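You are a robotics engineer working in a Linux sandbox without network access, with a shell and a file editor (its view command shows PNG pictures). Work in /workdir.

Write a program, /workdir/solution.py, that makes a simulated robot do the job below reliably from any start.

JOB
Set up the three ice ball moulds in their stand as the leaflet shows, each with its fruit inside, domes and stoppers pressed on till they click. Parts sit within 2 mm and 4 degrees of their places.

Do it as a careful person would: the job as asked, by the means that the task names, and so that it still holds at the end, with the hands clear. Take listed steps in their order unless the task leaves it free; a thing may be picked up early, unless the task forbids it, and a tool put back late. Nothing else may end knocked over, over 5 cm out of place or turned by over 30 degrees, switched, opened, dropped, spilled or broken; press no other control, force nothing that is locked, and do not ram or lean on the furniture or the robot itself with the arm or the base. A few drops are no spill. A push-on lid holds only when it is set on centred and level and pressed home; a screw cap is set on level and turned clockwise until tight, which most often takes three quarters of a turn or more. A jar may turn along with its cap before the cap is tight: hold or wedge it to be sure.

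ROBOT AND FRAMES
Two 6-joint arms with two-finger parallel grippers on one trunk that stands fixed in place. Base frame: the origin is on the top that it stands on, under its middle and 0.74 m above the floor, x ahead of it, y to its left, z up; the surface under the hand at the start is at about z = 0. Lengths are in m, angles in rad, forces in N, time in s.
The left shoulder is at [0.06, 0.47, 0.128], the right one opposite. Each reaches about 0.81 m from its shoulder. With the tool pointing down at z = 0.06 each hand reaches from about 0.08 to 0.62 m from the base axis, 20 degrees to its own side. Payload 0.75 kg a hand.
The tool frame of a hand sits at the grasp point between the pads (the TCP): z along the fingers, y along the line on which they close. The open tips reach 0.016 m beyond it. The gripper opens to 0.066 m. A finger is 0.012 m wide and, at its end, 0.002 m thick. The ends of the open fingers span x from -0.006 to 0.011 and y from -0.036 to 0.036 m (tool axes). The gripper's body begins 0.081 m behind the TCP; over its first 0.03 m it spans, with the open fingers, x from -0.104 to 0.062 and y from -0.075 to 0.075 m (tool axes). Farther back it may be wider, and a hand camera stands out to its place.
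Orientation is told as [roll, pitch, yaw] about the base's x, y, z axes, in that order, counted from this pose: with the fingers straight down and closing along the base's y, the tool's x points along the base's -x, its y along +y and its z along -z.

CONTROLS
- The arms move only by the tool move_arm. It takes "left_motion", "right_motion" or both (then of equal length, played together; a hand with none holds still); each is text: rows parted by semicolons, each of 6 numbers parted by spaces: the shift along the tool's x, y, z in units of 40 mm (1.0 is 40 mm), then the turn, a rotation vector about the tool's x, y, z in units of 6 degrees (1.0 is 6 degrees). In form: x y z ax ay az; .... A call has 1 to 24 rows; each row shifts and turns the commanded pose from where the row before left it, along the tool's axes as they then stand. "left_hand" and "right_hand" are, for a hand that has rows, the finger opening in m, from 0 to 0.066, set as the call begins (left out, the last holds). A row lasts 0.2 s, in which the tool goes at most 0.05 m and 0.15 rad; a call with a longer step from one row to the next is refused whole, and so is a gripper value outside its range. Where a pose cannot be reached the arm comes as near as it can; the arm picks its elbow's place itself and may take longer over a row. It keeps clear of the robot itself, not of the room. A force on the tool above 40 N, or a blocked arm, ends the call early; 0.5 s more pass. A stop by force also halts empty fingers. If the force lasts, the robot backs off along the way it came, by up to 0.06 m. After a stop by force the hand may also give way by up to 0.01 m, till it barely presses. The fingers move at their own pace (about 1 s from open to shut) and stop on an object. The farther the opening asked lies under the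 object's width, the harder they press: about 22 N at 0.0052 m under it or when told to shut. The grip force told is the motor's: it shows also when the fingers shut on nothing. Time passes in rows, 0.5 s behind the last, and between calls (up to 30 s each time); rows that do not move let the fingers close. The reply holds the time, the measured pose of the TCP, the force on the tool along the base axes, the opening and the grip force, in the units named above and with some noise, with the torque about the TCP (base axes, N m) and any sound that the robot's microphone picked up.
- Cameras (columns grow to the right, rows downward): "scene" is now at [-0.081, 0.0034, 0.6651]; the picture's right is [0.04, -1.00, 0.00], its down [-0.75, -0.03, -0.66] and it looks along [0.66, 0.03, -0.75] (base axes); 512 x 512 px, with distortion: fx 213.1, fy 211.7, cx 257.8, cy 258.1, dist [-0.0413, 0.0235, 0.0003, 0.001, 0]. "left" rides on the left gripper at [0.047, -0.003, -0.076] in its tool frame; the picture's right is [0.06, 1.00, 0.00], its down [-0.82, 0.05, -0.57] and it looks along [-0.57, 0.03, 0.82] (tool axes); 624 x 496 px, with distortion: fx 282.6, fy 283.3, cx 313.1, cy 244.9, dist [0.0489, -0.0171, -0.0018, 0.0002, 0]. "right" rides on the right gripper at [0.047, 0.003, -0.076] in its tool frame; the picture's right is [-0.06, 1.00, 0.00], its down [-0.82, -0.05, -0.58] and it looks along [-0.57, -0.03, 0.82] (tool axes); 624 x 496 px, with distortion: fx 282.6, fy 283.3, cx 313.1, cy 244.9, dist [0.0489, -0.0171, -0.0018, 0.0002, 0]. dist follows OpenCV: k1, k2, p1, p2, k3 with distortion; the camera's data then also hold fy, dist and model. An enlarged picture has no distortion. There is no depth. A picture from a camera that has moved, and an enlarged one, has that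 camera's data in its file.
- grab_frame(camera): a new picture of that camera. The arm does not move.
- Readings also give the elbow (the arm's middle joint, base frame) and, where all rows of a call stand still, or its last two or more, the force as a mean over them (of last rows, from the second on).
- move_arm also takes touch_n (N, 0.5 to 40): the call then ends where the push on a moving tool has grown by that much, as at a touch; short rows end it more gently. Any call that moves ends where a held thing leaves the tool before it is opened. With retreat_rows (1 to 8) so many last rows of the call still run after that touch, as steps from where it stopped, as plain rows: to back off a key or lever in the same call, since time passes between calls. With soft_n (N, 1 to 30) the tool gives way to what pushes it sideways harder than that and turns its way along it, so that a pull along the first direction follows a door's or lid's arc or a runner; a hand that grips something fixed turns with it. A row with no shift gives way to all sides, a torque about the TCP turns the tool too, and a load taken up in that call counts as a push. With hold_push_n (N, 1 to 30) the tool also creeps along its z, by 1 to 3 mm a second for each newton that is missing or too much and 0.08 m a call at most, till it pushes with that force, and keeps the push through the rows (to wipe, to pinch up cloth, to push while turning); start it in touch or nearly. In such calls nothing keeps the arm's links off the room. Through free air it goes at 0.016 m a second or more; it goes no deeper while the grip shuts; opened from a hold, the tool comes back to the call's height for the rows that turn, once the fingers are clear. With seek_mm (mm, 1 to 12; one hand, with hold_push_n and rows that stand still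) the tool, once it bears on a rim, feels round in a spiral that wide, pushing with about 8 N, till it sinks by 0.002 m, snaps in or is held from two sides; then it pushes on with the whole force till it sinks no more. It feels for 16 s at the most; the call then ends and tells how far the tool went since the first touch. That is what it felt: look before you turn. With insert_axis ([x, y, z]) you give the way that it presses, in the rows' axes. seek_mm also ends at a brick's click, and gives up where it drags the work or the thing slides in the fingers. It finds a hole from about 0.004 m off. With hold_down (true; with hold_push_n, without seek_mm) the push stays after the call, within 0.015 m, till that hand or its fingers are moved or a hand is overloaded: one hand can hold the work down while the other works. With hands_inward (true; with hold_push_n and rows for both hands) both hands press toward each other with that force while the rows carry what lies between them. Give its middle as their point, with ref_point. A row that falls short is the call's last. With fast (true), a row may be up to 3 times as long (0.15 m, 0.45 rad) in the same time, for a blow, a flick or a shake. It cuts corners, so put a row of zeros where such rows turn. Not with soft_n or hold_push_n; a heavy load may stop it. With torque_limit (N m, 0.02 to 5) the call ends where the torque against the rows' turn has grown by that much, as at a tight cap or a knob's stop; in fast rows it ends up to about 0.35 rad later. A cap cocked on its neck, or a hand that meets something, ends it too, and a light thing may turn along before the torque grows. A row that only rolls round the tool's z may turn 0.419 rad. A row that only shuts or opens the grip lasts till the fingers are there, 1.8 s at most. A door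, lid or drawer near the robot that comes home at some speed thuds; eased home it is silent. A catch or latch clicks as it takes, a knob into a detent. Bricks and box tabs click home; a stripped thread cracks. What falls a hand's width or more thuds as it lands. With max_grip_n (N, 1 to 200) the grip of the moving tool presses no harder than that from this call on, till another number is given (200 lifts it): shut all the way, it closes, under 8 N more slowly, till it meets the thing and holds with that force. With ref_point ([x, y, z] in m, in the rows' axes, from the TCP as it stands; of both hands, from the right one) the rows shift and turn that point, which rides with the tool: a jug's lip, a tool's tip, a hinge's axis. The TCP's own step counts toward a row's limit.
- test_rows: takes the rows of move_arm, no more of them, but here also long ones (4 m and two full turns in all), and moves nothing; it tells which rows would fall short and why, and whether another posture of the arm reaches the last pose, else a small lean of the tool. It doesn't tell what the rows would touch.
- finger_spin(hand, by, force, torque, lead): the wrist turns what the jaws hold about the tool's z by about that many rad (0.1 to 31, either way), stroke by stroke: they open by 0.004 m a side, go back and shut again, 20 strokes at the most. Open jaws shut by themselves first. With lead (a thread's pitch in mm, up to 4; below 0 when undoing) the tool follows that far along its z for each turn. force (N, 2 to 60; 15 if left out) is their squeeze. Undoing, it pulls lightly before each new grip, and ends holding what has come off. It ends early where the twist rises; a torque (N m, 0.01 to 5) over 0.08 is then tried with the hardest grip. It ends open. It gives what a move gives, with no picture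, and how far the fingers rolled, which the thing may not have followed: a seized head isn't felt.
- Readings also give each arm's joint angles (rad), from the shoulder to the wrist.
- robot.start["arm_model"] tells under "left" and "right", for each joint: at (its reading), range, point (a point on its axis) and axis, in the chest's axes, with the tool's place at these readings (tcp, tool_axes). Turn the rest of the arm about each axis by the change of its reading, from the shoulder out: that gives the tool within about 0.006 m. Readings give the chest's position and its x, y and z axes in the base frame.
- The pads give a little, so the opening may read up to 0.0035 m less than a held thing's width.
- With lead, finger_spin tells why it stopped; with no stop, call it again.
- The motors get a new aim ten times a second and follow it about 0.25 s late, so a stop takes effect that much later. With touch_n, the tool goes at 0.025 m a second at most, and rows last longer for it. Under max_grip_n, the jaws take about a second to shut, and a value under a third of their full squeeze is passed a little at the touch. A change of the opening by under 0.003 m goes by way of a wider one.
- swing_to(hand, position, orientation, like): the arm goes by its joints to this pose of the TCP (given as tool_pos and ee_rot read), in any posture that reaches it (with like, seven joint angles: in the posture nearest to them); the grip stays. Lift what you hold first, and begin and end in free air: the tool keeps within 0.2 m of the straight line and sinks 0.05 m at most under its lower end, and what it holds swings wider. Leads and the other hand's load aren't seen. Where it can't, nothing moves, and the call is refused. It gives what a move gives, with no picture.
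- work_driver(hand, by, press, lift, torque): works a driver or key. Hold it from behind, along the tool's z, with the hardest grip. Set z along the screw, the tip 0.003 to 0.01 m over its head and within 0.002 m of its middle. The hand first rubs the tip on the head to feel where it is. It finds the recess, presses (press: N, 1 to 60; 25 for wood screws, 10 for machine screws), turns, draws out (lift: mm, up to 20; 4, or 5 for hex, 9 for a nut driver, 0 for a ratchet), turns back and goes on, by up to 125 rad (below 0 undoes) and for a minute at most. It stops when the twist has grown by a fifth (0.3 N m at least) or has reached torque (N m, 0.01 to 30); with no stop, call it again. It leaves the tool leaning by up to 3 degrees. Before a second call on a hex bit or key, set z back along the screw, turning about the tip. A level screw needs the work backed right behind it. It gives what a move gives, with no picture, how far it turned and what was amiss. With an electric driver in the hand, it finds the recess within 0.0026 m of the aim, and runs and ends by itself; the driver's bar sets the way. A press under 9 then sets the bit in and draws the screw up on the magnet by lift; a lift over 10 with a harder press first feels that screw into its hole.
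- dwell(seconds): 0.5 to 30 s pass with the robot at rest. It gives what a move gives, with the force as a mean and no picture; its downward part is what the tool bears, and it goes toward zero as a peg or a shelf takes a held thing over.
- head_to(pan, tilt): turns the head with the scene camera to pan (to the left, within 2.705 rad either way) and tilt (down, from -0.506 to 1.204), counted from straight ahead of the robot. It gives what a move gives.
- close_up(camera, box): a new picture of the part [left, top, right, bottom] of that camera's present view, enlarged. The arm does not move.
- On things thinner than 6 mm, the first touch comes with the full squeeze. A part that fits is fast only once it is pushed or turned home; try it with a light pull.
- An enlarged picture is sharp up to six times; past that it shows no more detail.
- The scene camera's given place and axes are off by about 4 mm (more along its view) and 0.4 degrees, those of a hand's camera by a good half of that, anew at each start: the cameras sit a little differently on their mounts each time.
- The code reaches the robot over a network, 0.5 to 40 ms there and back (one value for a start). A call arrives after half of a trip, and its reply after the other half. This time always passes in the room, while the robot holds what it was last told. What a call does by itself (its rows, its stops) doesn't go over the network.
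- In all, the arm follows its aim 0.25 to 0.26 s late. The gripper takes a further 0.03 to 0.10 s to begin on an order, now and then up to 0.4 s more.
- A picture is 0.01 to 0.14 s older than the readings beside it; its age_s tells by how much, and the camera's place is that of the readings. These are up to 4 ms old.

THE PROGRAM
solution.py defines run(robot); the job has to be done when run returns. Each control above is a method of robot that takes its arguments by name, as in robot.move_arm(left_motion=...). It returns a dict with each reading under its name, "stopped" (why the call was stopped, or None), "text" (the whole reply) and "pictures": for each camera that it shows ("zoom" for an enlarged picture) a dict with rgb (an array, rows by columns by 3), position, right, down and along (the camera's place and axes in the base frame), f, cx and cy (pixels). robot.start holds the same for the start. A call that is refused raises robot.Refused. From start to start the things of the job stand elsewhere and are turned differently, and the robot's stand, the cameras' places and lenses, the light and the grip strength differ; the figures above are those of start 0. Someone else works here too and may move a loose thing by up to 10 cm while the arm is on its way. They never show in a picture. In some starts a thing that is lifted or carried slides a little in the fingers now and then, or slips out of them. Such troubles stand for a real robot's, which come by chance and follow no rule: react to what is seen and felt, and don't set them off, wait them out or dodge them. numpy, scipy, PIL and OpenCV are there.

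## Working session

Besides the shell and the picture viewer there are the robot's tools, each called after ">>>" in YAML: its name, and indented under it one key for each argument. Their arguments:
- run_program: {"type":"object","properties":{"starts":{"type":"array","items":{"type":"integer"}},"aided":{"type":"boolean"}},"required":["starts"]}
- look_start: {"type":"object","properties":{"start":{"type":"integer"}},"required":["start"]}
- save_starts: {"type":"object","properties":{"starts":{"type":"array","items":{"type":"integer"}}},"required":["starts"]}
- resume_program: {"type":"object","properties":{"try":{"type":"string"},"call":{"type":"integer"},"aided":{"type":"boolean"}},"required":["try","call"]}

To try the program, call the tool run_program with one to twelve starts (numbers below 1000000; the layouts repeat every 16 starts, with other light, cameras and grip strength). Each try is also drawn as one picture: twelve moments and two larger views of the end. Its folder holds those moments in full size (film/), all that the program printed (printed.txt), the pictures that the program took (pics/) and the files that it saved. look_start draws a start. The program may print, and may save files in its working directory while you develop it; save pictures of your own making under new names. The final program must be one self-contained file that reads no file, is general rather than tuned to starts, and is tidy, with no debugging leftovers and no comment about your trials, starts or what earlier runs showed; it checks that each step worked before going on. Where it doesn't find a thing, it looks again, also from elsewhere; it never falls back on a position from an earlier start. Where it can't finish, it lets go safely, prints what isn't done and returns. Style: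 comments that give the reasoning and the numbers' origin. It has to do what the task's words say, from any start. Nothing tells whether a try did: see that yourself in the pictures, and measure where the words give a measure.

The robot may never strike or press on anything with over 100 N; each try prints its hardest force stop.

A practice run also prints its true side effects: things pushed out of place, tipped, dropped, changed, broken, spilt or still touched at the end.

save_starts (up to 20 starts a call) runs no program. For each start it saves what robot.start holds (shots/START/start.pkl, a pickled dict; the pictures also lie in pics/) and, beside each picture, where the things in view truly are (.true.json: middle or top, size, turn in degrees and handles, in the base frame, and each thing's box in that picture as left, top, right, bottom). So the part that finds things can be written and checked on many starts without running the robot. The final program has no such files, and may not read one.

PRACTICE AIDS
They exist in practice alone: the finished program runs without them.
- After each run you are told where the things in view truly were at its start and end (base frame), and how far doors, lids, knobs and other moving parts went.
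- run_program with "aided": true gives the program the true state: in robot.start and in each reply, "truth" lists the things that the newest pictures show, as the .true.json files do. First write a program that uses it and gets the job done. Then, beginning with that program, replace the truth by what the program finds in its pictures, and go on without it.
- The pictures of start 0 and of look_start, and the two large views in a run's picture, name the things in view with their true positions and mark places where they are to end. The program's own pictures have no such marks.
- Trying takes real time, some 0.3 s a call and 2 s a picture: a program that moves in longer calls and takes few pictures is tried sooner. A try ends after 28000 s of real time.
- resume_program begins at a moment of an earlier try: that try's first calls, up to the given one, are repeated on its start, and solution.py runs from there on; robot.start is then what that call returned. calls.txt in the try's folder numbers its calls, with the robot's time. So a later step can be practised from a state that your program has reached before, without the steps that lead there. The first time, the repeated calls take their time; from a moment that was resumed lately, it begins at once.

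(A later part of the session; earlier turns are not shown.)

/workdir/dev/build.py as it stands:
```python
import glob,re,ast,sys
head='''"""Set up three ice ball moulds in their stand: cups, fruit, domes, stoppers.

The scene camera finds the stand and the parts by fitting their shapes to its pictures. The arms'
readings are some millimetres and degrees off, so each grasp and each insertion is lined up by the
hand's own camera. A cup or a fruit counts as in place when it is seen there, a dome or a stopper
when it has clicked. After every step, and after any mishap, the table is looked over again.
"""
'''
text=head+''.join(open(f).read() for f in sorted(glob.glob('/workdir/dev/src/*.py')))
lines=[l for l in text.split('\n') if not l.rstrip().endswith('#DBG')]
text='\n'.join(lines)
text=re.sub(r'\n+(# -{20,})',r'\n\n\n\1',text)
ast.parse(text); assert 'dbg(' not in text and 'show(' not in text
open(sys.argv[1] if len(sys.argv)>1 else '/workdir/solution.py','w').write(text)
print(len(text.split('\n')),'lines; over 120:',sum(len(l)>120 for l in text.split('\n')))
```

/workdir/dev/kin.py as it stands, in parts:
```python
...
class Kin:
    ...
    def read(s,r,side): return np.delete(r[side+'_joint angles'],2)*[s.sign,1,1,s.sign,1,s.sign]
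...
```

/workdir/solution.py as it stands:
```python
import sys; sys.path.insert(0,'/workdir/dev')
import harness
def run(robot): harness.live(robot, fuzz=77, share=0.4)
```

```bash
cd /workdir; python3 dev/build.py; cp solution.py dev/built_038.py; rm -rf dev/src_038; cp -r dev/src dev/src_038; grep -n "DBG\|dbg(\|truth\|open(" solution.py | head; python3 -c "import ast;ast.parse(open('solution.py').read());print('ok')"
```

```text
2253 lines; over 120: 0
ok
```

>>> run_program:
  starts: [400,401,402,403,404,405,406,407,408,409,410,411]

```text
start 400: the program ran to its end; ended at 603 s after 415 calls; force stops 0; side effects: none; picture: runs/038_start400/film.png
truly, at the start (base frame, m): mould cup middle [0.421, 0.399, 0.029], turned -146.0 degrees; cherry middle [0.178, 0.232, 0.011], turned -111.0 degrees; mould cup middle [0.245, 0.399, 0.026], turned -146.0 degrees; melon ball middle [0.306, 0.237, 0.023], turned 162.0 degrees; mould cup middle [0.182, 0.12, 0.018], turned 166.0 degrees; green grape middle [0.366, 0.114, 0.01], turned -134.0 degrees; mould dome middle [0.21, -0.314, 0.027], turned -20.0 degrees; mould stopper middle [0.304, -0.255, 0.023], turned 77.0 degrees; mould dome middle [0.299, -0.375, 0.021], turned -9.0 degrees; mould stopper middle [0.171, -0.212, 0.012], turned -44.0 degrees; mould dome middle [0.386, 0.007, 0.021], turned 32.0 degrees; mould stopper middle [0.193, -0.14, 0.012], turned 128.0 degrees; dome board middle [0.325, -0.218, 0.01], turned -90.0 degrees; fruit board middle [0.353, 0.331, 0.007], turned -93.0 degrees; ice mould stand middle [0.28, 0.05, 0.012], turned -90.0 degrees; ice ball moulds leaflet middle [0.584, 0.04, 0.133], turned -93.0 degrees
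truly, at the end (base frame, m): mould cup middle [0.286, 0.126, 0.028], turned -176.0 degrees; mould cup middle [0.285, 0.049, 0.028], turned 140.0 degrees; melon ball middle [0.285, 0.049, 0.028], turned 148.0 degrees; mould cup middle [0.285, -0.026, 0.028], turned 151.0 degrees; green grape middle [0.285, -0.027, 0.026], turned -164.0 degrees; mould dome middle [0.286, 0.126, 0.06], turned -136.0 degrees; mould stopper middle [0.286, 0.126, 0.083], turned -34.0 degrees; mould dome middle [0.285, 0.049, 0.06], turned 51.0 degrees; mould stopper middle [0.285, 0.049, 0.083], turned -44.0 degrees; mould dome middle [0.285, -0.026, 0.06], turned 17.0 degrees; mould stopper middle [0.285, -0.026, 0.083], turned -159.0 degrees; fruit board middle [0.353, 0.331, 0.007], turned -93.0 degrees; dome board middle [0.325, -0.218, 0.01], turned -90.0 degrees; checked tea towel middle [0.267, 0.699, 0.019], its own corners [[0.354, 0.665, 0.01], [0.28, 0.741, 0.001], [0.174, 0.782, 0.001], [0.284, 0.634, 0.042]], 20% lying open; cocktail napkin middle [0.105, 0.698, 0.015], its own corners [[0.082, 0.72, 0.004], [0.071, 0.82, 0.001], [0.094, 0.636, 0.033], [0.187, 0.652, 0.001]], 32% lying open
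All three moulds are set up.

start 401: the program ran to its end; ended at 548 s after 399 calls; force stops 0; side effects: none; picture: runs/038_start401/film.png
truly, at the start (base frame, m): mould cup middle [0.42, -0.02, 0.018], turned 41.0 degrees; cherry middle [0.231, 0.393, 0.022], turned 87.0 degrees; mould cup middle [0.174, 0.079, 0.018], turned 179.0 degrees; melon ball middle [0.371, 0.286, 0.023], turned -85.0 degrees; mould cup middle [0.425, 0.178, 0.018], turned 73.0 degrees; green grape middle [0.315, 0.463, 0.01], turned -151.0 degrees; mould dome middle [0.301, -0.377, 0.021], turned 46.0 degrees; mould stopper middle [0.417, -0.291, 0.023], turned -34.0 degrees; mould dome middle [0.403, 0.089, 0.021], turned -72.0 degrees; mould stopper middle [0.186, -0.043, 0.012], turned 123.0 degrees; mould dome middle [0.324, -0.23, 0.032], turned 173.0 degrees; mould stopper middle [0.432, -0.087, 0.012], turned 162.0 degrees; dome board middle [0.323, -0.204, 0.01], turned -92.0 degrees; ice mould stand middle [0.28, 0.05, 0.012], turned -90.0 degrees; ice ball moulds leaflet middle [0.578, 0.046, 0.133], turned -89.0 degrees; fruit board middle [0.325, 0.318, 0.007], turned -90.0 degrees
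truly, at the end (base frame, m): mould cup middle [0.285, 0.126, 0.028], turned 42.0 degrees; mould cup middle [0.286, 0.05, 0.028], turned -165.0 degrees; melon ball middle [0.285, 0.05, 0.028], turned -114.0 degrees; mould cup middle [0.285, -0.026, 0.028], turned 28.0 degrees; mould dome middle [0.285, 0.126, 0.06], turned 140.0 degrees; mould stopper middle [0.285, 0.126, 0.083], turned 58.0 degrees; mould dome middle [0.286, 0.05, 0.06], turned -57.0 degrees; mould stopper middle [0.286, 0.05, 0.083], turned 107.0 degrees; mould dome middle [0.285, -0.026, 0.06], turned -157.0 degrees; mould stopper middle [0.285, -0.026, 0.083], turned 178.0 degrees; fruit board middle [0.325, 0.318, 0.007], turned -90.0 degrees; dome board middle [0.323, -0.204, 0.01], turned -92.0 degrees; checked tea towel middle [0.267, 0.7, 0.019], its own corners [[0.354, 0.665, 0.01], [0.28, 0.741, 0.001], [0.174, 0.782, 0.001], [0.284, 0.634, 0.042]], 20% lying open; cocktail napkin middle [0.105, 0.698, 0.015], its own corners [[0.082, 0.72, 0.004], [0.071, 0.82, 0.001], [0.094, 0.636, 0.033], [0.187, 0.652, 0.001]], 32% lying open
All three moulds are set up.

start 402: the program ran to its end; ended at 557 s after 388 calls; force stops 0; side effects: none; picture: runs/038_start402/film.png
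truly, at the start (base frame, m): mould cup middle [0.211, 0.279, 0.026], turned -91.0 degrees; cherry middle [0.321, 0.343, 0.022], turned 35.0 degrees; mould cup middle [0.399, 0.121, 0.018], turned -32.0 degrees; melon ball middle [0.315, 0.281, 0.023], turned -96.0 degrees; mould cup middle [0.413, 0.474, 0.018], turned 62.0 degrees; green grape middle [0.191, 0.207, 0.01], turned 12.0 degrees; mould dome middle [0.214, -0.322, 0.032], turned -14.0 degrees; mould stopper middle [0.221, -0.193, 0.023], turned 82.0 degrees; mould dome middle [0.304, -0.319, 0.032], turned -144.0 degrees; mould stopper middle [0.416, -0.275, 0.009], turned -98.0 degrees; mould dome middle [0.183, 0.022, 0.021], turned -76.0 degrees; mould stopper middle [0.447, -0.174, 0.012], turned -155.0 degrees; dome board middle [0.3, -0.227, 0.01], turned -97.0 degrees; ice mould stand middle [0.28, 0.05, 0.012], turned -90.0 degrees; ice ball moulds leaflet middle [0.562, 0.08, 0.133], turned -89.0 degrees; fruit board middle [0.325, 0.318, 0.007], turned -90.0 degrees
truly, at the end (base frame, m): mould cup middle [0.285, 0.126, 0.028], turned -150.0 degrees; cherry middle [0.285, 0.125, 0.027], turned -8.0 degrees; mould cup middle [0.285, 0.05, 0.028], turned -31.0 degrees; melon ball middle [0.285, 0.05, 0.028], turned -112.0 degrees; mould cup middle [0.285, -0.026, 0.028], turned -13.0 degrees; mould dome middle [0.285, 0.126, 0.06], turned -13.0 degrees; mould stopper middle [0.285, 0.126, 0.083], turned 54.0 degrees; mould dome middle [0.285, 0.05, 0.06], turned -114.0 degrees; mould stopper middle [0.285, 0.05, 0.083], turned 89.0 degrees; mould dome middle [0.285, -0.026, 0.06], turned -77.0 degrees; mould stopper middle [0.285, -0.026, 0.083], turned -50.0 degrees; fruit board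 middle [0.325, 0.318, 0.007], turned -90.0 degrees; dome board middle [0.3, -0.227, 0.01], turned -97.0 degrees; checked tea towel middle [0.267, 0.699, 0.019], its own corners [[0.354, 0.665, 0.01], [0.28, 0.741, 0.001], [0.174, 0.782, 0.001], [0.284, 0.634, 0.042]], 20% lying open; cocktail napkin middle [0.105, 0.698, 0.015], its own corners [[0.082, 0.72, 0.004], [0.071, 0.82, 0.001], [0.094, 0.636, 0.033], [0.187, 0.652, 0.001]], 32% lying open
All three moulds are set up.

start 403: the program ran to its end; ended at 557 s after 395 calls; force stops 0; side effects: none; picture: runs/038_start403/film.png
truly, at the start (base frame, m): mould cup middle [0.123, 0.336, 0.018], turned -70.0 degrees; cherry middle [0.372, 0.344, 0.022], turned -123.0 degrees; mould cup middle [0.2, 0.434, 0.029], turned 34.0 degrees; melon ball middle [0.334, 0.178, 0.012], turned 161.0 degrees; mould cup middle [0.12, 0.242, 0.018], turned 62.0 degrees; green grape middle [0.259, 0.223, 0.021], turned -176.0 degrees; mould dome middle [0.134, -0.111, 0.021], turned -103.0 degrees; mould stopper middle [0.3, -0.09, 0.012], turned -75.0 degrees; mould dome middle [0.349, -0.01, 0.021], turned 72.0 degrees; mould stopper middle [0.19, -0.349, 0.012], turned 32.0 degrees; mould dome middle [0.304, -0.379, 0.021], turned 113.0 degrees; mould stopper middle [0.162, -0.23, 0.012], turned 85.0 degrees; ice mould stand middle [0.23, 0.05, 0.012], turned -90.0 degrees; ice ball moulds leaflet middle [0.54, 0.057, 0.133], turned -93.0 degrees; fruit board middle [0.287, 0.338, 0.007], turned -83.0 degrees; dome board middle [0.275, -0.218, 0.01], turned -90.0 degrees
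truly, at the end (base frame, m): mould cup middle [0.236, 0.126, 0.028], turned -101.0 degrees; cherry middle [0.235, 0.126, 0.027], turned -167.0 degrees; mould cup middle [0.235, 0.05, 0.028], turned -24.0 degrees; melon ball middle [0.235, 0.05, 0.028], turned 132.0 degrees; mould cup middle [0.234, -0.026, 0.028], turned 75.0 degrees; green grape middle [0.235, -0.025, 0.026], turned 108.0 degrees; mould dome middle [0.236, 0.126, 0.06], turned -59.0 degrees; mould stopper middle [0.236, 0.126, 0.083], turned -60.0 degrees; mould dome middle [0.235, 0.05, 0.06], turned 89.0 degrees; mould stopper middle [0.235, 0.05, 0.083], turned -163.0 degrees; mould dome middle [0.234, -0.026, 0.06], turned -161.0 degrees; mould stopper middle [0.234, -0.026, 0.083], turned 98.0 degrees; fruit board middle [0.287, 0.338, 0.007], turned -83.0 degrees; dome board middle [0.275, -0.218, 0.01], turned -90.0 degrees; checked tea towel middle [0.217, 0.699, 0.019], its own corners [[0.304, 0.665, 0.01], [0.23, 0.741, 0.001], [0.124, 0.782, 0.001], [0.234, 0.634, 0.042]], 20% lying open; ice ball moulds leaflet middle [0.54, 0.057, 0.133], turned -93.0 degrees
Looking again: the teal dome has moved.
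All three moulds are set up.

start 404: the program ran to its end; ended at 600 s after 416 calls; force stops 0; side effects: none; picture: runs/038_start404/film.png
truly, at the start (base frame, m): mould cup middle [0.183, 0.119, 0.018], turned -15.0 degrees; cherry middle [0.39, 0.106, 0.011], turned 136.0 degrees; mould cup middle [0.44, 0.338, 0.018], turned -88.0 degrees; melon ball middle [0.344, 0.262, 0.023], turned 112.0 degrees; mould cup middle [0.191, 0.373, 0.027], turned 70.0 degrees; green grape middle [0.222, 0.291, 0.021], turned -24.0 degrees; mould dome middle [0.428, -0.36, 0.026], turned -18.0 degrees; mould stopper middle [0.319, -0.215, 0.023], turned -41.0 degrees; mould dome middle [0.198, -0.311, 0.028], turned 29.0 degrees; mould stopper middle [0.436, -0.01, 0.012], turned -141.0 degrees; mould dome middle [0.21, -0.162, 0.029], turned -16.0 degrees; mould stopper middle [0.442, -0.195, 0.012], turned 34.0 degrees; dome board middle [0.315, -0.235, 0.01], turned -94.0 degrees; ice mould stand middle [0.28, 0.05, 0.012], turned -90.0 degrees; fruit board middle [0.311, 0.318, 0.007], turned -79.0 degrees; ice ball moulds leaflet middle [0.605, 0.088, 0.133], turned -88.0 degrees
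truly, at the end (base frame, m): mould cup middle [0.285, 0.126, 0.028], turned 25.0 degrees; cherry middle [0.286, 0.126, 0.027], turned 137.0 degrees; mould cup middle [0.285, 0.05, 0.028], turned -128.0 degrees; melon ball middle [0.286, 0.05, 0.028], turned 83.0 degrees; mould cup middle [0.286, -0.026, 0.028], turned -154.0 degrees; green grape middle [0.285, -0.025, 0.026], turned -69.0 degrees; mould dome middle [0.285, 0.126, 0.06], turned 57.0 degrees; mould stopper middle [0.285, 0.126, 0.083], turned -129.0 degrees; mould dome middle [0.285, 0.05, 0.06], turned -103.0 degrees; mould stopper middle [0.285, 0.05, 0.083], turned -125.0 degrees; mould dome middle [0.286, -0.026, 0.06], turned -116.0 degrees; mould stopper middle [0.286, -0.026, 0.083], turned 110.0 degrees; fruit board middle [0.311, 0.318, 0.007], turned -79.0 degrees; dome board middle [0.315, -0.235, 0.01], turned -94.0 degrees; checked tea towel middle [0.267, 0.699, 0.019], its own corners [[0.354, 0.665, 0.01], [0.28, 0.741, 0.001], [0.174, 0.782, 0.001], [0.284, 0.634, 0.042]], 20% lying open; cocktail napkin middle [0.105, 0.698, 0.015], its own corners [[0.082, 0.72, 0.004], [0.071, 0.82, 0.001], [0.094, 0.636, 0.033], [0.187, 0.652, 0.001]], 32% lying open
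Looking again: the blue cup is not where it was seen.
All three moulds are set up.

start 405: the program ran to its end; ended at 613 s after 421 calls; force stops 0; side effects: none; picture: runs/038_start405/film.png
truly, at the start (base frame, m): mould cup middle [0.207, 0.253, 0.023], turned -146.0 degrees; cherry middle [0.239, 0.36, 0.022], turned -9.0 degrees; mould cup middle [0.272, 0.473, 0.018], turned -34.0 degrees; melon ball middle [0.202, 0.104, 0.012], turned 73.0 degrees; mould cup middle [0.315, 0.231, 0.029], turned 144.0 degrees; green grape middle [0.183, 0.17, 0.01], turned 103.0 degrees; mould dome middle [0.4, -0.364, 0.028], turned -151.0 degrees; mould stopper middle [0.241, -0.11, 0.012], turned 43.0 degrees; mould dome middle [0.406, -0.237, 0.032], turned 63.0 degrees; mould stopper middle [0.193, -0.017, 0.012], turned 166.0 degrees; mould dome middle [0.207, -0.22, 0.021], turned 64.0 degrees; mould stopper middle [0.366, 0.062, 0.012], turned 79.0 degrees; ice mould stand middle [0.28, 0.05, 0.012], turned -90.0 degrees; dome board middle [0.341, -0.239, 0.01], turned -93.0 degrees; fruit board middle [0.337, 0.308, 0.007], turned -93.0 degrees; ice ball moulds leaflet middle [0.613, 0.082, 0.133], turned -90.0 degrees
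truly, at the end (base frame, m): mould cup middle [0.285, 0.126, 0.028], turned -137.0 degrees; cherry middle [0.285, 0.126, 0.027], turned 19.0 degrees; mould cup middle [0.285, 0.05, 0.028], turned -173.0 degrees; mould cup middle [0.285, -0.026, 0.028], turned 92.0 degrees; mould dome middle [0.285, 0.126, 0.06], turned -25.0 degrees; mould stopper middle [0.285, 0.126, 0.083], turned 57.0 degrees; mould dome middle [0.285, 0.05, 0.06], turned 101.0 degrees; mould stopper middle [0.285, 0.05, 0.083], turned -164.0 degrees; mould dome middle [0.285, -0.026, 0.06], turned 68.0 degrees; mould stopper middle [0.285, -0.026, 0.083], turned 109.0 degrees; fruit board middle [0.337, 0.308, 0.007], turned -93.0 degrees; dome board middle [0.341, -0.239, 0.01], turned -93.0 degrees; checked tea towel middle [0.267, 0.699, 0.019], its own corners [[0.354, 0.665, 0.01], [0.28, 0.741, 0.001], [0.174, 0.782, 0.001], [0.284, 0.634, 0.042]], 20% lying open; cocktail napkin middle [0.105, 0.698, 0.015], its own corners [[0.082, 0.72, 0.004], [0.071, 0.82, 0.001], [0.094, 0.636, 0.033], [0.187, 0.652, 0.001]], 32% lying open
Looking again: the blue dome slipped out of the fingers.
All three moulds are set up.

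start 406: the program ran to its end; ended at 644 s after 437 calls; force stops 0; side effects: none; picture: runs/038_start406/film.png
truly, at the start (base frame, m): mould cup middle [0.27, 0.475, 0.018], turned -90.0 degrees; cherry middle [0.088, 0.199, 0.011], turned 27.0 degrees; mould cup middle [0.305, 0.164, 0.018], turned -16.0 degrees; melon ball middle [0.244, 0.4, 0.023], turned -127.0 degrees; mould cup middle [0.098, 0.338, 0.018], turned -37.0 degrees; green grape middle [0.27, 0.352, 0.021], turned -174.0 degrees; mould dome middle [0.085, -0.293, 0.021], turned 154.0 degrees; mould stopper middle [0.17, -0.33, 0.023], turned -96.0 degrees; mould dome middle [0.3, -0.133, 0.032], turned 44.0 degrees; mould stopper middle [0.152, -0.249, 0.023], turned -26.0 degrees; mould dome middle [0.103, -0.188, 0.028], turned 158.0 degrees; mould stopper middle [0.342, 0.04, 0.012], turned 125.0 degrees; ice mould stand middle [0.18, 0.05, 0.012], turned -90.0 degrees; ice ball moulds leaflet middle [0.504, 0.068, 0.133], turned -89.0 degrees; dome board middle [0.22, -0.226, 0.01], turned -84.0 degrees; fruit board middle [0.228, 0.318, 0.007], turned -90.0 degrees
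truly, at the end (base frame, m): mould cup middle [0.185, 0.126, 0.028], turned -142.0 degrees; mould cup middle [0.185, 0.051, 0.028], turned -2.0 degrees; melon ball middle [0.185, 0.051, 0.028], turned -145.0 degrees; mould cup middle [0.185, -0.026, 0.028], turned 145.0 degrees; green grape middle [0.185, -0.027, 0.026], turned 142.0 degrees; mould dome middle [0.185, 0.126, 0.06], turned -102.0 degrees; mould stopper middle [0.185, 0.126, 0.083], turned 68.0 degrees; mould dome middle [0.185, 0.051, 0.06], turned 57.0 degrees; mould stopper middle [0.185, 0.051, 0.083], turned -135.0 degrees; mould dome middle [0.185, -0.026, 0.06], turned 65.0 degrees; mould stopper middle [0.185, -0.026, 0.083], turned 102.0 degrees; fruit board middle [0.228, 0.318, 0.007], turned -90.0 degrees; dome board middle [0.22, -0.226, 0.01], turned -84.0 degrees; checked tea towel middle [0.167, 0.7, 0.019], its own corners [[0.254, 0.665, 0.01], [0.18, 0.741, 0.001], [0.074, 0.782, 0.001], [0.184, 0.634, 0.042]], 20% lying open; ice ball moulds leaflet middle [0.504, 0.068, 0.133], turned -89.0 degrees
All three moulds are set up.

start 407: the program ran to its end; ended at 600 s after 429 calls; force stops 0; side effects: none; picture: runs/038_start407/film.png
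truly, at the start (base frame, m): mould cup middle [0.339, 0.295, 0.029], turned -151.0 degrees; cherry middle [0.256, 0.328, 0.022], turned 8.0 degrees; mould cup middle [0.4, 0.067, 0.018], turned 42.0 degrees; melon ball middle [0.178, 0.299, 0.012], turned 101.0 degrees; mould cup middle [0.233, 0.449, 0.024], turned 145.0 degrees; green grape middle [0.331, 0.472, 0.01], turned -83.0 degrees; mould dome middle [0.411, -0.364, 0.021], turned 95.0 degrees; mould stopper middle [0.446, -0.123, 0.009], turned -86.0 degrees; mould dome middle [0.456, -0.279, 0.021], turned 162.0 degrees; mould stopper middle [0.356, -0.367, 0.012], turned -33.0 degrees; mould dome middle [0.341, -0.261, 0.032], turned 41.0 degrees; mould stopper middle [0.189, -0.03, 0.012], turned 32.0 degrees; ice mould stand middle [0.28, 0.05, 0.012], turned -90.0 degrees; dome board middle [0.325, -0.218, 0.01], turned -90.0 degrees; ice ball moulds leaflet middle [0.583, 0.021, 0.133], turned -85.0 degrees; fruit board middle [0.319, 0.311, 0.007], turned -93.0 degrees
truly, at the end (base frame, m): mould cup middle [0.285, 0.126, 0.028], turned 165.0 degrees; cherry middle [0.285, 0.127, 0.027], turned -6.0 degrees; mould cup middle [0.285, 0.049, 0.028], turned 26.0 degrees; mould cup middle [0.285, -0.026, 0.028], turned 44.0 degrees; mould dome middle [0.285, 0.126, 0.06], turned 125.0 degrees; mould stopper middle [0.285, 0.126, 0.083], turned 120.0 degrees; mould dome middle [0.285, 0.049, 0.06], turned -170.0 degrees; mould stopper middle [0.285, 0.049, 0.083], turned -14.0 degrees; mould dome middle [0.285, -0.026, 0.06], turned 55.0 degrees; mould stopper middle [0.285, -0.026, 0.083], turned 47.0 degrees; fruit board middle [0.319, 0.311, 0.007], turned -93.0 degrees; dome board middle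 [0.325, -0.218, 0.01], turned -90.0 degrees; checked tea towel middle [0.267, 0.699, 0.019], its own corners [[0.354, 0.665, 0.01], [0.28, 0.741, 0.001], [0.174, 0.782, 0.001], [0.284, 0.634, 0.042]], 20% lying open; cocktail napkin middle [0.105, 0.698, 0.015], its own corners [[0.082, 0.72, 0.004], [0.071, 0.82, 0.001], [0.094, 0.636, 0.033], [0.187, 0.652, 0.001]], 32% lying open
All three moulds are set up.

start 408: the program ran to its end; ended at 756 s after 503 calls; force stops 0; side effects: none; picture: runs/038_start408/film.png
truly, at the start (base frame, m): mould cup middle [0.19, 0.362, 0.018], turned -66.0 degrees; cherry middle [0.437, 0.437, 0.011], turned -17.0 degrees; mould cup middle [0.421, 0.266, 0.029], turned 70.0 degrees; melon ball middle [0.198, 0.266, 0.012], turned 62.0 degrees; mould cup middle [0.27, 0.424, 0.029], turned -92.0 degrees; green grape middle [0.4, 0.074, 0.01], turned 167.0 degrees; mould dome middle [0.212, -0.252, 0.028], turned -14.0 degrees; mould stopper middle [0.175, 0.088, 0.012], turned 149.0 degrees; mould dome middle [0.396, -0.042, 0.021], turned -157.0 degrees; mould stopper middle [0.425, -0.115, 0.012], turned 14.0 degrees; mould dome middle [0.394, -0.32, 0.032], turned 68.0 degrees; mould stopper middle [0.428, 0.023, 0.012], turned 174.0 degrees; ice mould stand middle [0.28, 0.05, 0.012], turned -90.0 degrees; dome board middle [0.332, -0.244, 0.01], turned -104.0 degrees; ice ball moulds leaflet middle [0.578, 0.034, 0.133], turned -90.0 degrees; fruit board middle [0.325, 0.318, 0.007], turned -90.0 degrees
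truly, at the end (base frame, m): mould cup middle [0.285, 0.126, 0.028], turned -111.0 degrees; cherry middle [0.286, 0.125, 0.027], turned -92.0 degrees; mould cup middle [0.286, 0.05, 0.028], turned 114.0 degrees; mould cup middle [0.285, -0.026, 0.028], turned 148.0 degrees; green grape middle [0.285, -0.025, 0.026], turned -178.0 degrees; mould dome middle [0.285, 0.126, 0.06], turned -113.0 degrees; mould stopper middle [0.285, 0.126, 0.083], turned 149.0 degrees; mould dome middle [0.286, 0.05, 0.06], turned -171.0 degrees; mould stopper middle [0.286, 0.05, 0.083], turned -165.0 degrees; mould dome middle [0.285, -0.026, 0.06], turned 120.0 degrees; mould stopper middle [0.285, -0.026, 0.083], turned -164.0 degrees; fruit board middle [0.325, 0.318, 0.007], turned -90.0 degrees; dome board middle [0.332, -0.244, 0.01], turned -104.0 degrees; checked tea towel middle [0.267, 0.7, 0.019], its own corners [[0.354, 0.665, 0.01], [0.28, 0.741, 0.001], [0.174, 0.782, 0.001], [0.284, 0.634, 0.042]], 20% lying open; cocktail napkin middle [0.105, 0.698, 0.015], its own corners [[0.082, 0.72, 0.004], [0.071, 0.82, 0.001], [0.094, 0.636, 0.033], [0.187, 0.652, 0.001]], 32% lying open
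Looking again: the pink dome slipped out of the fingers.
Looking again: the pink stopper is not where it was seen.
All three moulds are set up.

start 409: the program ran to its end; ended at 581 s after 403 calls; force stops 0; side effects: none; picture: runs/038_start409/film.png
truly, at the start (base frame, m): mould cup middle [0.202, 0.414, 0.024], turned -157.0 degrees; cherry middle [0.187, 0.202, 0.011], turned -145.0 degrees; mould cup middle [0.398, 0.13, 0.018], turned 77.0 degrees; melon ball middle [0.286, 0.27, 0.023], turned -61.0 degrees; mould cup middle [0.42, 0.354, 0.029], turned -114.0 degrees; green grape middle [0.404, 0.459, 0.01], turned -16.0 degrees; mould dome middle [0.354, -0.361, 0.028], turned 92.0 degrees; mould stopper middle [0.27, -0.137, 0.023], turned -92.0 degrees; mould dome middle [0.167, -0.336, 0.026], turned 142.0 degrees; mould stopper middle [0.45, -0.326, 0.012], turned 10.0 degrees; mould dome middle [0.175, -0.158, 0.027], turned 54.0 degrees; mould stopper middle [0.414, -0.032, 0.012], turned -90.0 degrees; dome board middle [0.291, -0.232, 0.01], turned -93.0 degrees; ice mould stand middle [0.28, 0.05, 0.012], turned -90.0 degrees; fruit board middle [0.325, 0.312, 0.007], turned -90.0 degrees; ice ball moulds leaflet middle [0.582, 0.054, 0.133], turned -89.0 degrees
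truly, at the end (base frame, m): mould cup middle [0.285, 0.126, 0.028], turned 144.0 degrees; mould cup middle [0.285, 0.051, 0.028], turned 91.0 degrees; melon ball middle [0.285, 0.05, 0.028], turned -16.0 degrees; mould cup middle [0.285, -0.026, 0.028], turned -161.0 degrees; green grape middle [0.285, -0.027, 0.026], turned -94.0 degrees; mould dome middle [0.285, 0.126, 0.06], turned -118.0 degrees; mould stopper middle [0.285, 0.126, 0.083], turned -77.0 degrees; mould dome middle [0.285, 0.051, 0.06], turned -23.0 degrees; mould stopper middle [0.285, 0.051, 0.083], turned 68.0 degrees; mould dome middle [0.285, -0.026, 0.06], turned -53.0 degrees; mould stopper middle [0.109, 0.104, 0.009], turned 61.0 degrees; ice mould stand middle [0.28, 0.05, 0.012], turned -90.0 degrees; fruit board middle [0.325, 0.312, 0.007], turned -90.0 degrees; checked tea towel middle [0.267, 0.7, 0.019], its own corners [[0.354, 0.665, 0.01], [0.28, 0.741, 0.001], [0.174, 0.782, 0.001], [0.284, 0.634, 0.042]], 20% lying open; dome board middle [0.291, -0.232, 0.01], turned -93.0 degrees; cocktail napkin middle [0.105, 0.698, 0.015], its own corners [[0.082, 0.72, 0.004], [0.071, 0.82, 0.001], [0.094, 0.636, 0.033], [0.187, 0.652, 0.001]], 32% lying open
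Looking again: the teal stopper has moved.
Looking again: the right hand has no clear way.
Looking again: the right hand has no clear way.
Looking again: the right hand has no clear way.
Looking again: the right hand has no clear way.
Looking again: the right hand has no clear way.
Looking again: the right hand has no clear way.
Looking again: the right hand has no clear way.
Looking again: the right hand has no clear way.
Looking again: the right hand has no clear way.
The hands are not parked: the right hand has no clear way.
Not in place: teal stopper.

start 410: the program ran to its end; ended at 561 s after 395 calls; force stops 0; side effects: none; picture: runs/038_start410/film.png
truly, at the start (base frame, m): mould cup middle [0.4, 0.343, 0.024], turned 78.0 degrees; cherry middle [0.345, 0.178, 0.011], turned 77.0 degrees; mould cup middle [0.282, 0.328, 0.029], turned 26.0 degrees; melon ball middle [0.175, 0.401, 0.023], turned -13.0 degrees; mould cup middle [0.136, 0.277, 0.018], turned 25.0 degrees; green grape middle [0.358, 0.47, 0.01], turned 96.0 degrees; mould dome middle [0.124, -0.194, 0.021], turned -49.0 degrees; mould stopper middle [0.362, -0.266, 0.023], turned 136.0 degrees; mould dome middle [0.346, -0.198, 0.032], turned -87.0 degrees; mould stopper middle [0.19, -0.26, 0.023], turned -70.0 degrees; mould dome middle [0.375, 0.055, 0.021], turned -168.0 degrees; mould stopper middle [0.122, -0.098, 0.012], turned 64.0 degrees; ice mould stand middle [0.23, 0.05, 0.012], turned -90.0 degrees; fruit board middle [0.275, 0.318, 0.007], turned -90.0 degrees; dome board middle [0.275, -0.218, 0.01], turned -90.0 degrees; ice ball moulds leaflet middle [0.552, 0.083, 0.133], turned -92.0 degrees
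truly, at the end (base frame, m): mould cup middle [0.234, 0.126, 0.028], turned -10.0 degrees; cherry middle [0.235, 0.127, 0.027], turned 95.0 degrees; mould cup middle [0.235, 0.051, 0.028], turned -6.0 degrees; mould cup middle [0.235, -0.025, 0.028], turned -6.0 degrees; green grape middle [0.235, -0.025, 0.026], turned 21.0 degrees; mould dome middle [0.234, 0.126, 0.06], turned -88.0 degrees; mould stopper middle [0.234, 0.126, 0.083], turned -150.0 degrees; mould dome middle [0.235, 0.051, 0.06], turned -58.0 degrees; mould stopper middle [0.235, 0.051, 0.083], turned -100.0 degrees; mould dome middle [0.235, -0.025, 0.06], turned -169.0 degrees; mould stopper middle [0.235, -0.025, 0.083], turned 60.0 degrees; fruit board middle [0.275, 0.318, 0.007], turned -90.0 degrees; dome board middle [0.275, -0.218, 0.01], turned -90.0 degrees; checked tea towel middle [0.217, 0.7, 0.019], its own corners [[0.304, 0.665, 0.01], [0.23, 0.741, 0.001], [0.124, 0.782, 0.001], [0.234, 0.634, 0.042]], 20% lying open; ice ball moulds leaflet middle [0.552, 0.083, 0.133], turned -92.0 degrees
All three moulds are set up.

start 411: the program ran to its end; ended at 663 s after 473 calls; force stops 0; side effects: none; picture: runs/038_start411/film.png
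truly, at the start (base frame, m): mould cup middle [0.143, 0.35, 0.018], turned -16.0 degrees; cherry middle [0.399, 0.408, 0.011], turned -19.0 degrees; mould cup middle [0.241, 0.44, 0.026], turned -141.0 degrees; melon ball middle [0.191, 0.182, 0.012], turned -174.0 degrees; mould cup middle [0.35, 0.069, 0.018], turned 53.0 degrees; green grape middle [0.139, 0.27, 0.01], turned -71.0 degrees; mould dome middle [0.382, -0.325, 0.027], turned 19.0 degrees; mould stopper middle [0.225, -0.358, 0.012], turned 41.0 degrees; mould dome middle [0.121, -0.092, 0.021], turned -146.0 degrees; mould stopper middle [0.222, -0.115, 0.023], turned 38.0 degrees; mould dome middle [0.275, -0.181, 0.032], turned -171.0 degrees; mould stopper middle [0.294, -0.281, 0.023], turned -127.0 degrees; dome board middle [0.275, -0.218, 0.01], turned -90.0 degrees; ice mould stand middle [0.23, 0.05, 0.012], turned -90.0 degrees; fruit board middle [0.275, 0.318, 0.007], turned -90.0 degrees; ice ball moulds leaflet middle [0.514, 0.045, 0.133], turned -93.0 degrees
truly, at the end (base frame, m): mould cup middle [0.235, 0.126, 0.028], turned -17.0 degrees; cherry middle [0.235, 0.126, 0.027], turned -79.0 degrees; mould cup middle [0.235, 0.05, 0.028], turned 70.0 degrees; mould cup middle [0.235, -0.026, 0.028], turned 82.0 degrees; mould dome middle [0.235, 0.126, 0.06], turned 109.0 degrees; mould stopper middle [0.235, 0.126, 0.083], turned -4.0 degrees; mould dome middle [0.235, 0.05, 0.06], turned -131.0 degrees; mould stopper middle [0.235, 0.05, 0.083], turned 54.0 degrees; mould dome middle [0.235, -0.026, 0.06], turned -157.0 degrees; mould stopper middle [0.235, -0.026, 0.083], turned -151.0 degrees; fruit board middle [0.275, 0.318, 0.007], turned -90.0 degrees; dome board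 middle [0.275, -0.218, 0.01], turned -90.0 degrees; checked tea towel middle [0.217, 0.7, 0.019], its own corners [[0.304, 0.665, 0.01], [0.23, 0.741, 0.001], [0.124, 0.782, 0.001], [0.234, 0.634, 0.042]], 20% lying open
Looking again: the teal stopper has moved.
All three moulds are set up.
```

```bash
cd /workdir; ls runs/038_start409 | head; tail -42 runs/038_start409/calls.txt | cut -c1-220; grep -n "no clear way" dev/src/*.py
```

```text
calls.txt
film
film.png
pics
printed.txt
solution.py
362 522.8 s move_arm
363 523.7 s move_arm
364 524.6 s move_arm
365 525.5 s move_arm
366 527.0 s move_arm
367 531.0 s move_arm
368 531.0 s close_up
369 531.0 s close_up
370 531.1 s close_up
371 531.4 s close_up
372 532.5 s test_rows
373 536.7 s move_arm
374 536.7 s close_up
375 537.5 s test_rows
376 539.8 s move_arm
377 539.8 s close_up
378 544.4 s move_arm
379 544.4 s close_up
380 544.5 s close_up
381 544.5 s close_up
382 544.7 s close_up
383 546.6 s test_rows
384 550.6 s move_arm
385 550.6 s close_up
386 552.0 s test_rows
387 556.5 s move_arm
388 556.5 s close_up
389 557.3 s test_rows
390 559.4 s move_arm
391 559.4 s close_up
392 560.7 s move_arm
393 561.7 s move_arm
394 563.0 s move_arm
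395 563.0 s close_up
396 565.6 s test_rows
397 571.1 s move_arm
398 574.6 s move_arm
399 574.6 s close_up
400 577.0 s move_arm
401 578.3 s move_arm
402 579.4 s move_arm
403 580.9 s move_arm
dev/src/g_job.py:47:            raise Trouble(f"the {hand.side} hand has no clear way")
```

View /workdir/runs/038_start409/film.png

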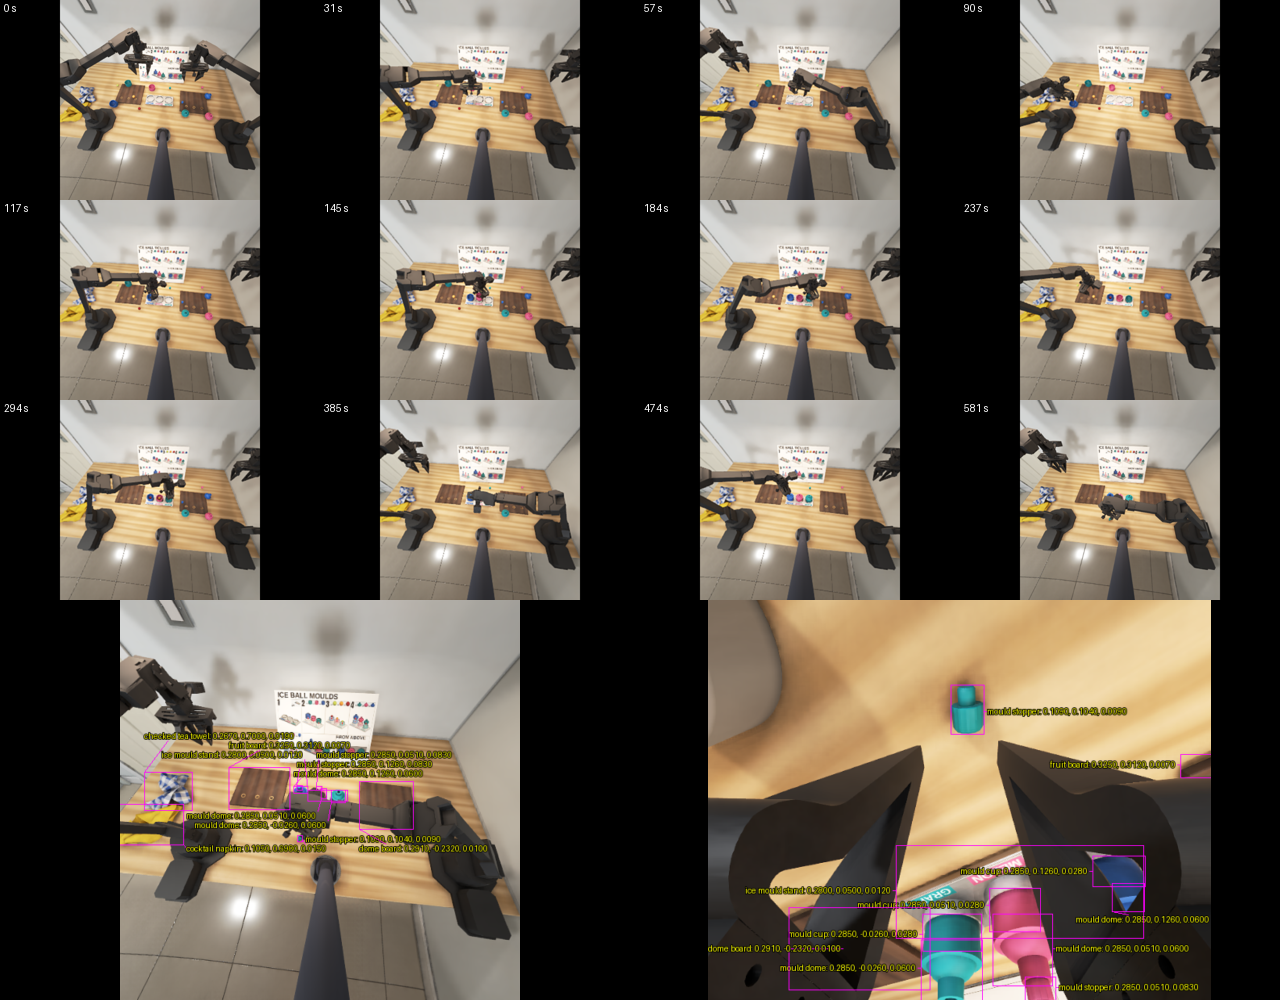

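```bash
cd /workdir; cat runs/038_start409/printed.txt | head -20; ls runs/038_start409/pics | tail -30; sed -n 1,140p dev/src/g_job.py
```

```text
Looking again: the teal stopper has moved.
Looking again: the right hand has no clear way.
Looking again: the right hand has no clear way.
Looking again: the right hand has no clear way.
Looking again: the right hand has no clear way.
Looking again: the right hand has no clear way.
Looking again: the right hand has no clear way.
Looking again: the right hand has no clear way.
Looking again: the right hand has no clear way.
Looking again: the right hand has no clear way.
The hands are not parked: the right hand has no clear way.
Not in place: teal stopper.
412_zoom.json
412_zoom.png
413_zoom.json
413_zoom.png
414_zoom.json
414_zoom.png
415_zoom.json
415_zoom.png
418_zoom.json
418_zoom.png
421_zoom.json
421_zoom.png
423_zoom.json
423_zoom.png
424_zoom.json
424_zoom.png
425_zoom.json
425_zoom.png
426_zoom.json
426_zoom.png
429_zoom.json
429_zoom.png
433_zoom.json
433_zoom.png
436_zoom.json
436_zoom.png
440_zoom.json
440_zoom.png
444_zoom.json
444_zoom.png


# ---------------------------------------------------------------- the job

ATTEMPTS = 9                              # for each part, set-downs on the way included
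AWKWARD = 4                               # the cost of a plan that tilts the hand far or sets the part down


class Job:
    def __init__(self, robot):
        self.robot, self.bench = robot, Bench(robot)
        self.hands = [Hand(robot, side) for side in ("left", "right")]
        # The last two come from a picture that shows too little for a fit.
        self.setbacks = (Trouble, robot.Refused, ValueError, cv2.error)

    # -- getting about

    def make_room(self, hand):
        for other in self.hands:
            if other is not hand:
                self.park(other)

    def first_allowed(self, options):
        """The cheapest (cost, pose, hand) that has a clear way and that the controller accepts, or None."""
        for cost, pose, hand in sorted(options, key=lambda option: option[0]):
            if cost < MOST_COST and not hand.was_refused(pose):
                self.make_room(hand)
                hover = backed(pose, HOVER)
                if way_to(self.bench, hand, hover, 0 if hand.held else FULL_OPEN) and hand.allows([hover, pose]):
                    return cost, pose, hand
                hand.refused.append(pose)
                dbg('  refused', hand.side, cost, hand.joints_for(pose))  #DBG
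        return None

    def go(self, hand, goal, opening=None):
        self.make_room(hand)
        self.move(hand, goal, opening)

    def move(self, hand, goal, opening=None):
        if not hand.exact:
            clear = hand.pose_at(hand.at_height(hand.joints, hand.pose[2, 3] + 0.03))
            with contextlib.suppress(Trouble):
                hand.follow([clear])
            hand.swing(clear)
        way = way_to(self.bench, hand, goal, opening or 0)
        if way is None:
            raise Trouble(f"the {hand.side} hand has no clear way")
        hand.follow(way, stride=0.025 if hand.held else 0.045, opening=opening)

    def park(self, hand):
        if gap_between(hand.pose, hand.rest)[0] > 0.05:
            self.move(hand, hand.rest)

    def calibrate(self, hand):
        """Learn the arm's reading errors from pictures of the stand, taken in several postures."""
        bench, sights = self.bench, []
        hand.align_camera()
        side = np.sign(hand.shoulder[1])
        x = max(0, 0.21 - bench.stand[0, 3])      # the gripper's body has to pass the mast
        for y, height, roll in ((0.07, 0.13, 0), (0.0, 0.11, 1.4), (0.06, 0.09, -1.4), (0.0, 0.12, -2.6),
                                (0.03, 0.1, 0.7), (0.05, 0.11, -0.7), (0.03, 0.12, 2.4), (0.0, 0.14, -2.0)):
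            joints = hand.joints_for(pose_of(apply(bench.stand, [x, side * y, height]), TOOL_DOWN))
            pose = hand.pose_at(np.r_[joints[:5], roll])
            try:
                self.go(hand, pose)
                hand.settle(pose, -UP)
            except Trouble as trouble:  #DBG
                dbg('cal skip', trouble)  #DBG
                continue  #DBG
            except Trouble:
                continue
            seen, quality = fit_stand_widely(hand.look(), bench.stand, bench.mounted())
            dbg('cal', hand.side, quality, (seen - bench.stand)[:3, 3] / MM, turn_vector(seen[:3, :3] @ bench.stand[:3, :3].T) / DEG)  #DBG
            if quality > 0.4:
                sights.append((hand.joints, bench.stand @ inverse(seen) @ hand.pose))
                if hand.learn(sights) < 3 and len(sights) >= 4:
                    dbg('  learnt', hand.learn(sights), hand.offsets * 1000, hand.shift / MM)  #DBG
                    hand.calibrated = True
                    return
        hand.learn([])
        raise Trouble(f"the {hand.side} camera does not make out the stand")

    # -- finding a part

    def look_at(self, point, distance, unlike=None):
        """Bring a hand's camera over the point, from another side than the pose `unlike`."""
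        relief = self.bench.relief()
        options = [option for hand in self.hands for option in viewpoints(hand, relief, point, distance)]
        if unlike is not None:
            options = [(cost + 2 * (pose[:3, 0] @ unlike[:3, 0] > -0.3), pose, hand) for cost, pose, hand in options]
        choice = self.first_allowed(options)
        if choice:
            self.go(choice[2], choice[1], FULL_OPEN)
            return choice[2]
        return None

    def look_in_seat(self, part):
        """Look from close by whether the part is in or on its seat, which the scene camera tells poorly."""
        bench = self.bench
        elsewhere = None if bench.is_on_seat(part) else part.pose
        hand = self.look_at(apply(bench.stand @ bench.seat(part), UP * part.shape.height), HOVER)
        if not (hand and bench.inspect(hand.look(), part)):
            part.pose = elsewhere

    def search(self, part):
        """Whether a part that the survey missed is found in enlarged pictures, or by the hands."""
        bench = self.bench
        last = bench.stand[:3, 3] if part.lost_at is None else part.lost_at * [1, 1, 0]
        for hand in self.hands:
            self.park(hand)
        tiles = [np.array([x, y, 0]) for x in (0.1, 0.3, 0.5) for y in np.arange(-0.5, 0.6, 0.2)]
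        tiles.sort(key=lambda tile: np.linalg.norm(tile - last))
        for tile in [last] + tiles:
            view = bench.scene_view(rectangle(tile, (0.13, 0.13)))
            if bench.pick_out(view, part, 0.005, tile):
                return True
        self.look_in_seat(part)
        if part.pose is not None:
            return True
        pose = None
        for spot in [last, last] + [apply(bench.stand, [0.02, y, 0]) for y in (0.04, -0.04) * 2] + tiles:
            with contextlib.suppress(Trouble):        # a place that the arm does not get to is left out
                hand = self.look_at(spot, 0.16, pose)
                if hand:
                    pose = hand.pose
                    if bench.pick_out(hand.look(), part, 0.008, spot):
                        return True
        return False

    def spot(self, hand, part):
        """Find the part anew with the hand's camera."""
        bench, expected = self.bench, part.middle
        if bench.is_on_seat(part):
            found = bench.inspect(hand.look(), part)
        else:
            view = hand.look(NEAR_VIEW)
            found = bench.pick_out(view, part, 0.008, expected, 0.04)
            if found:  #DBG
                dbg('  spot', (part.middle - expected) / MM, angle_between(part.pose[:3, 2], UP) / DEG)  #DBG
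                show(view, [(part.pose, part.edges(apply(inverse(part.pose), view.eye)))])  #DBG
```

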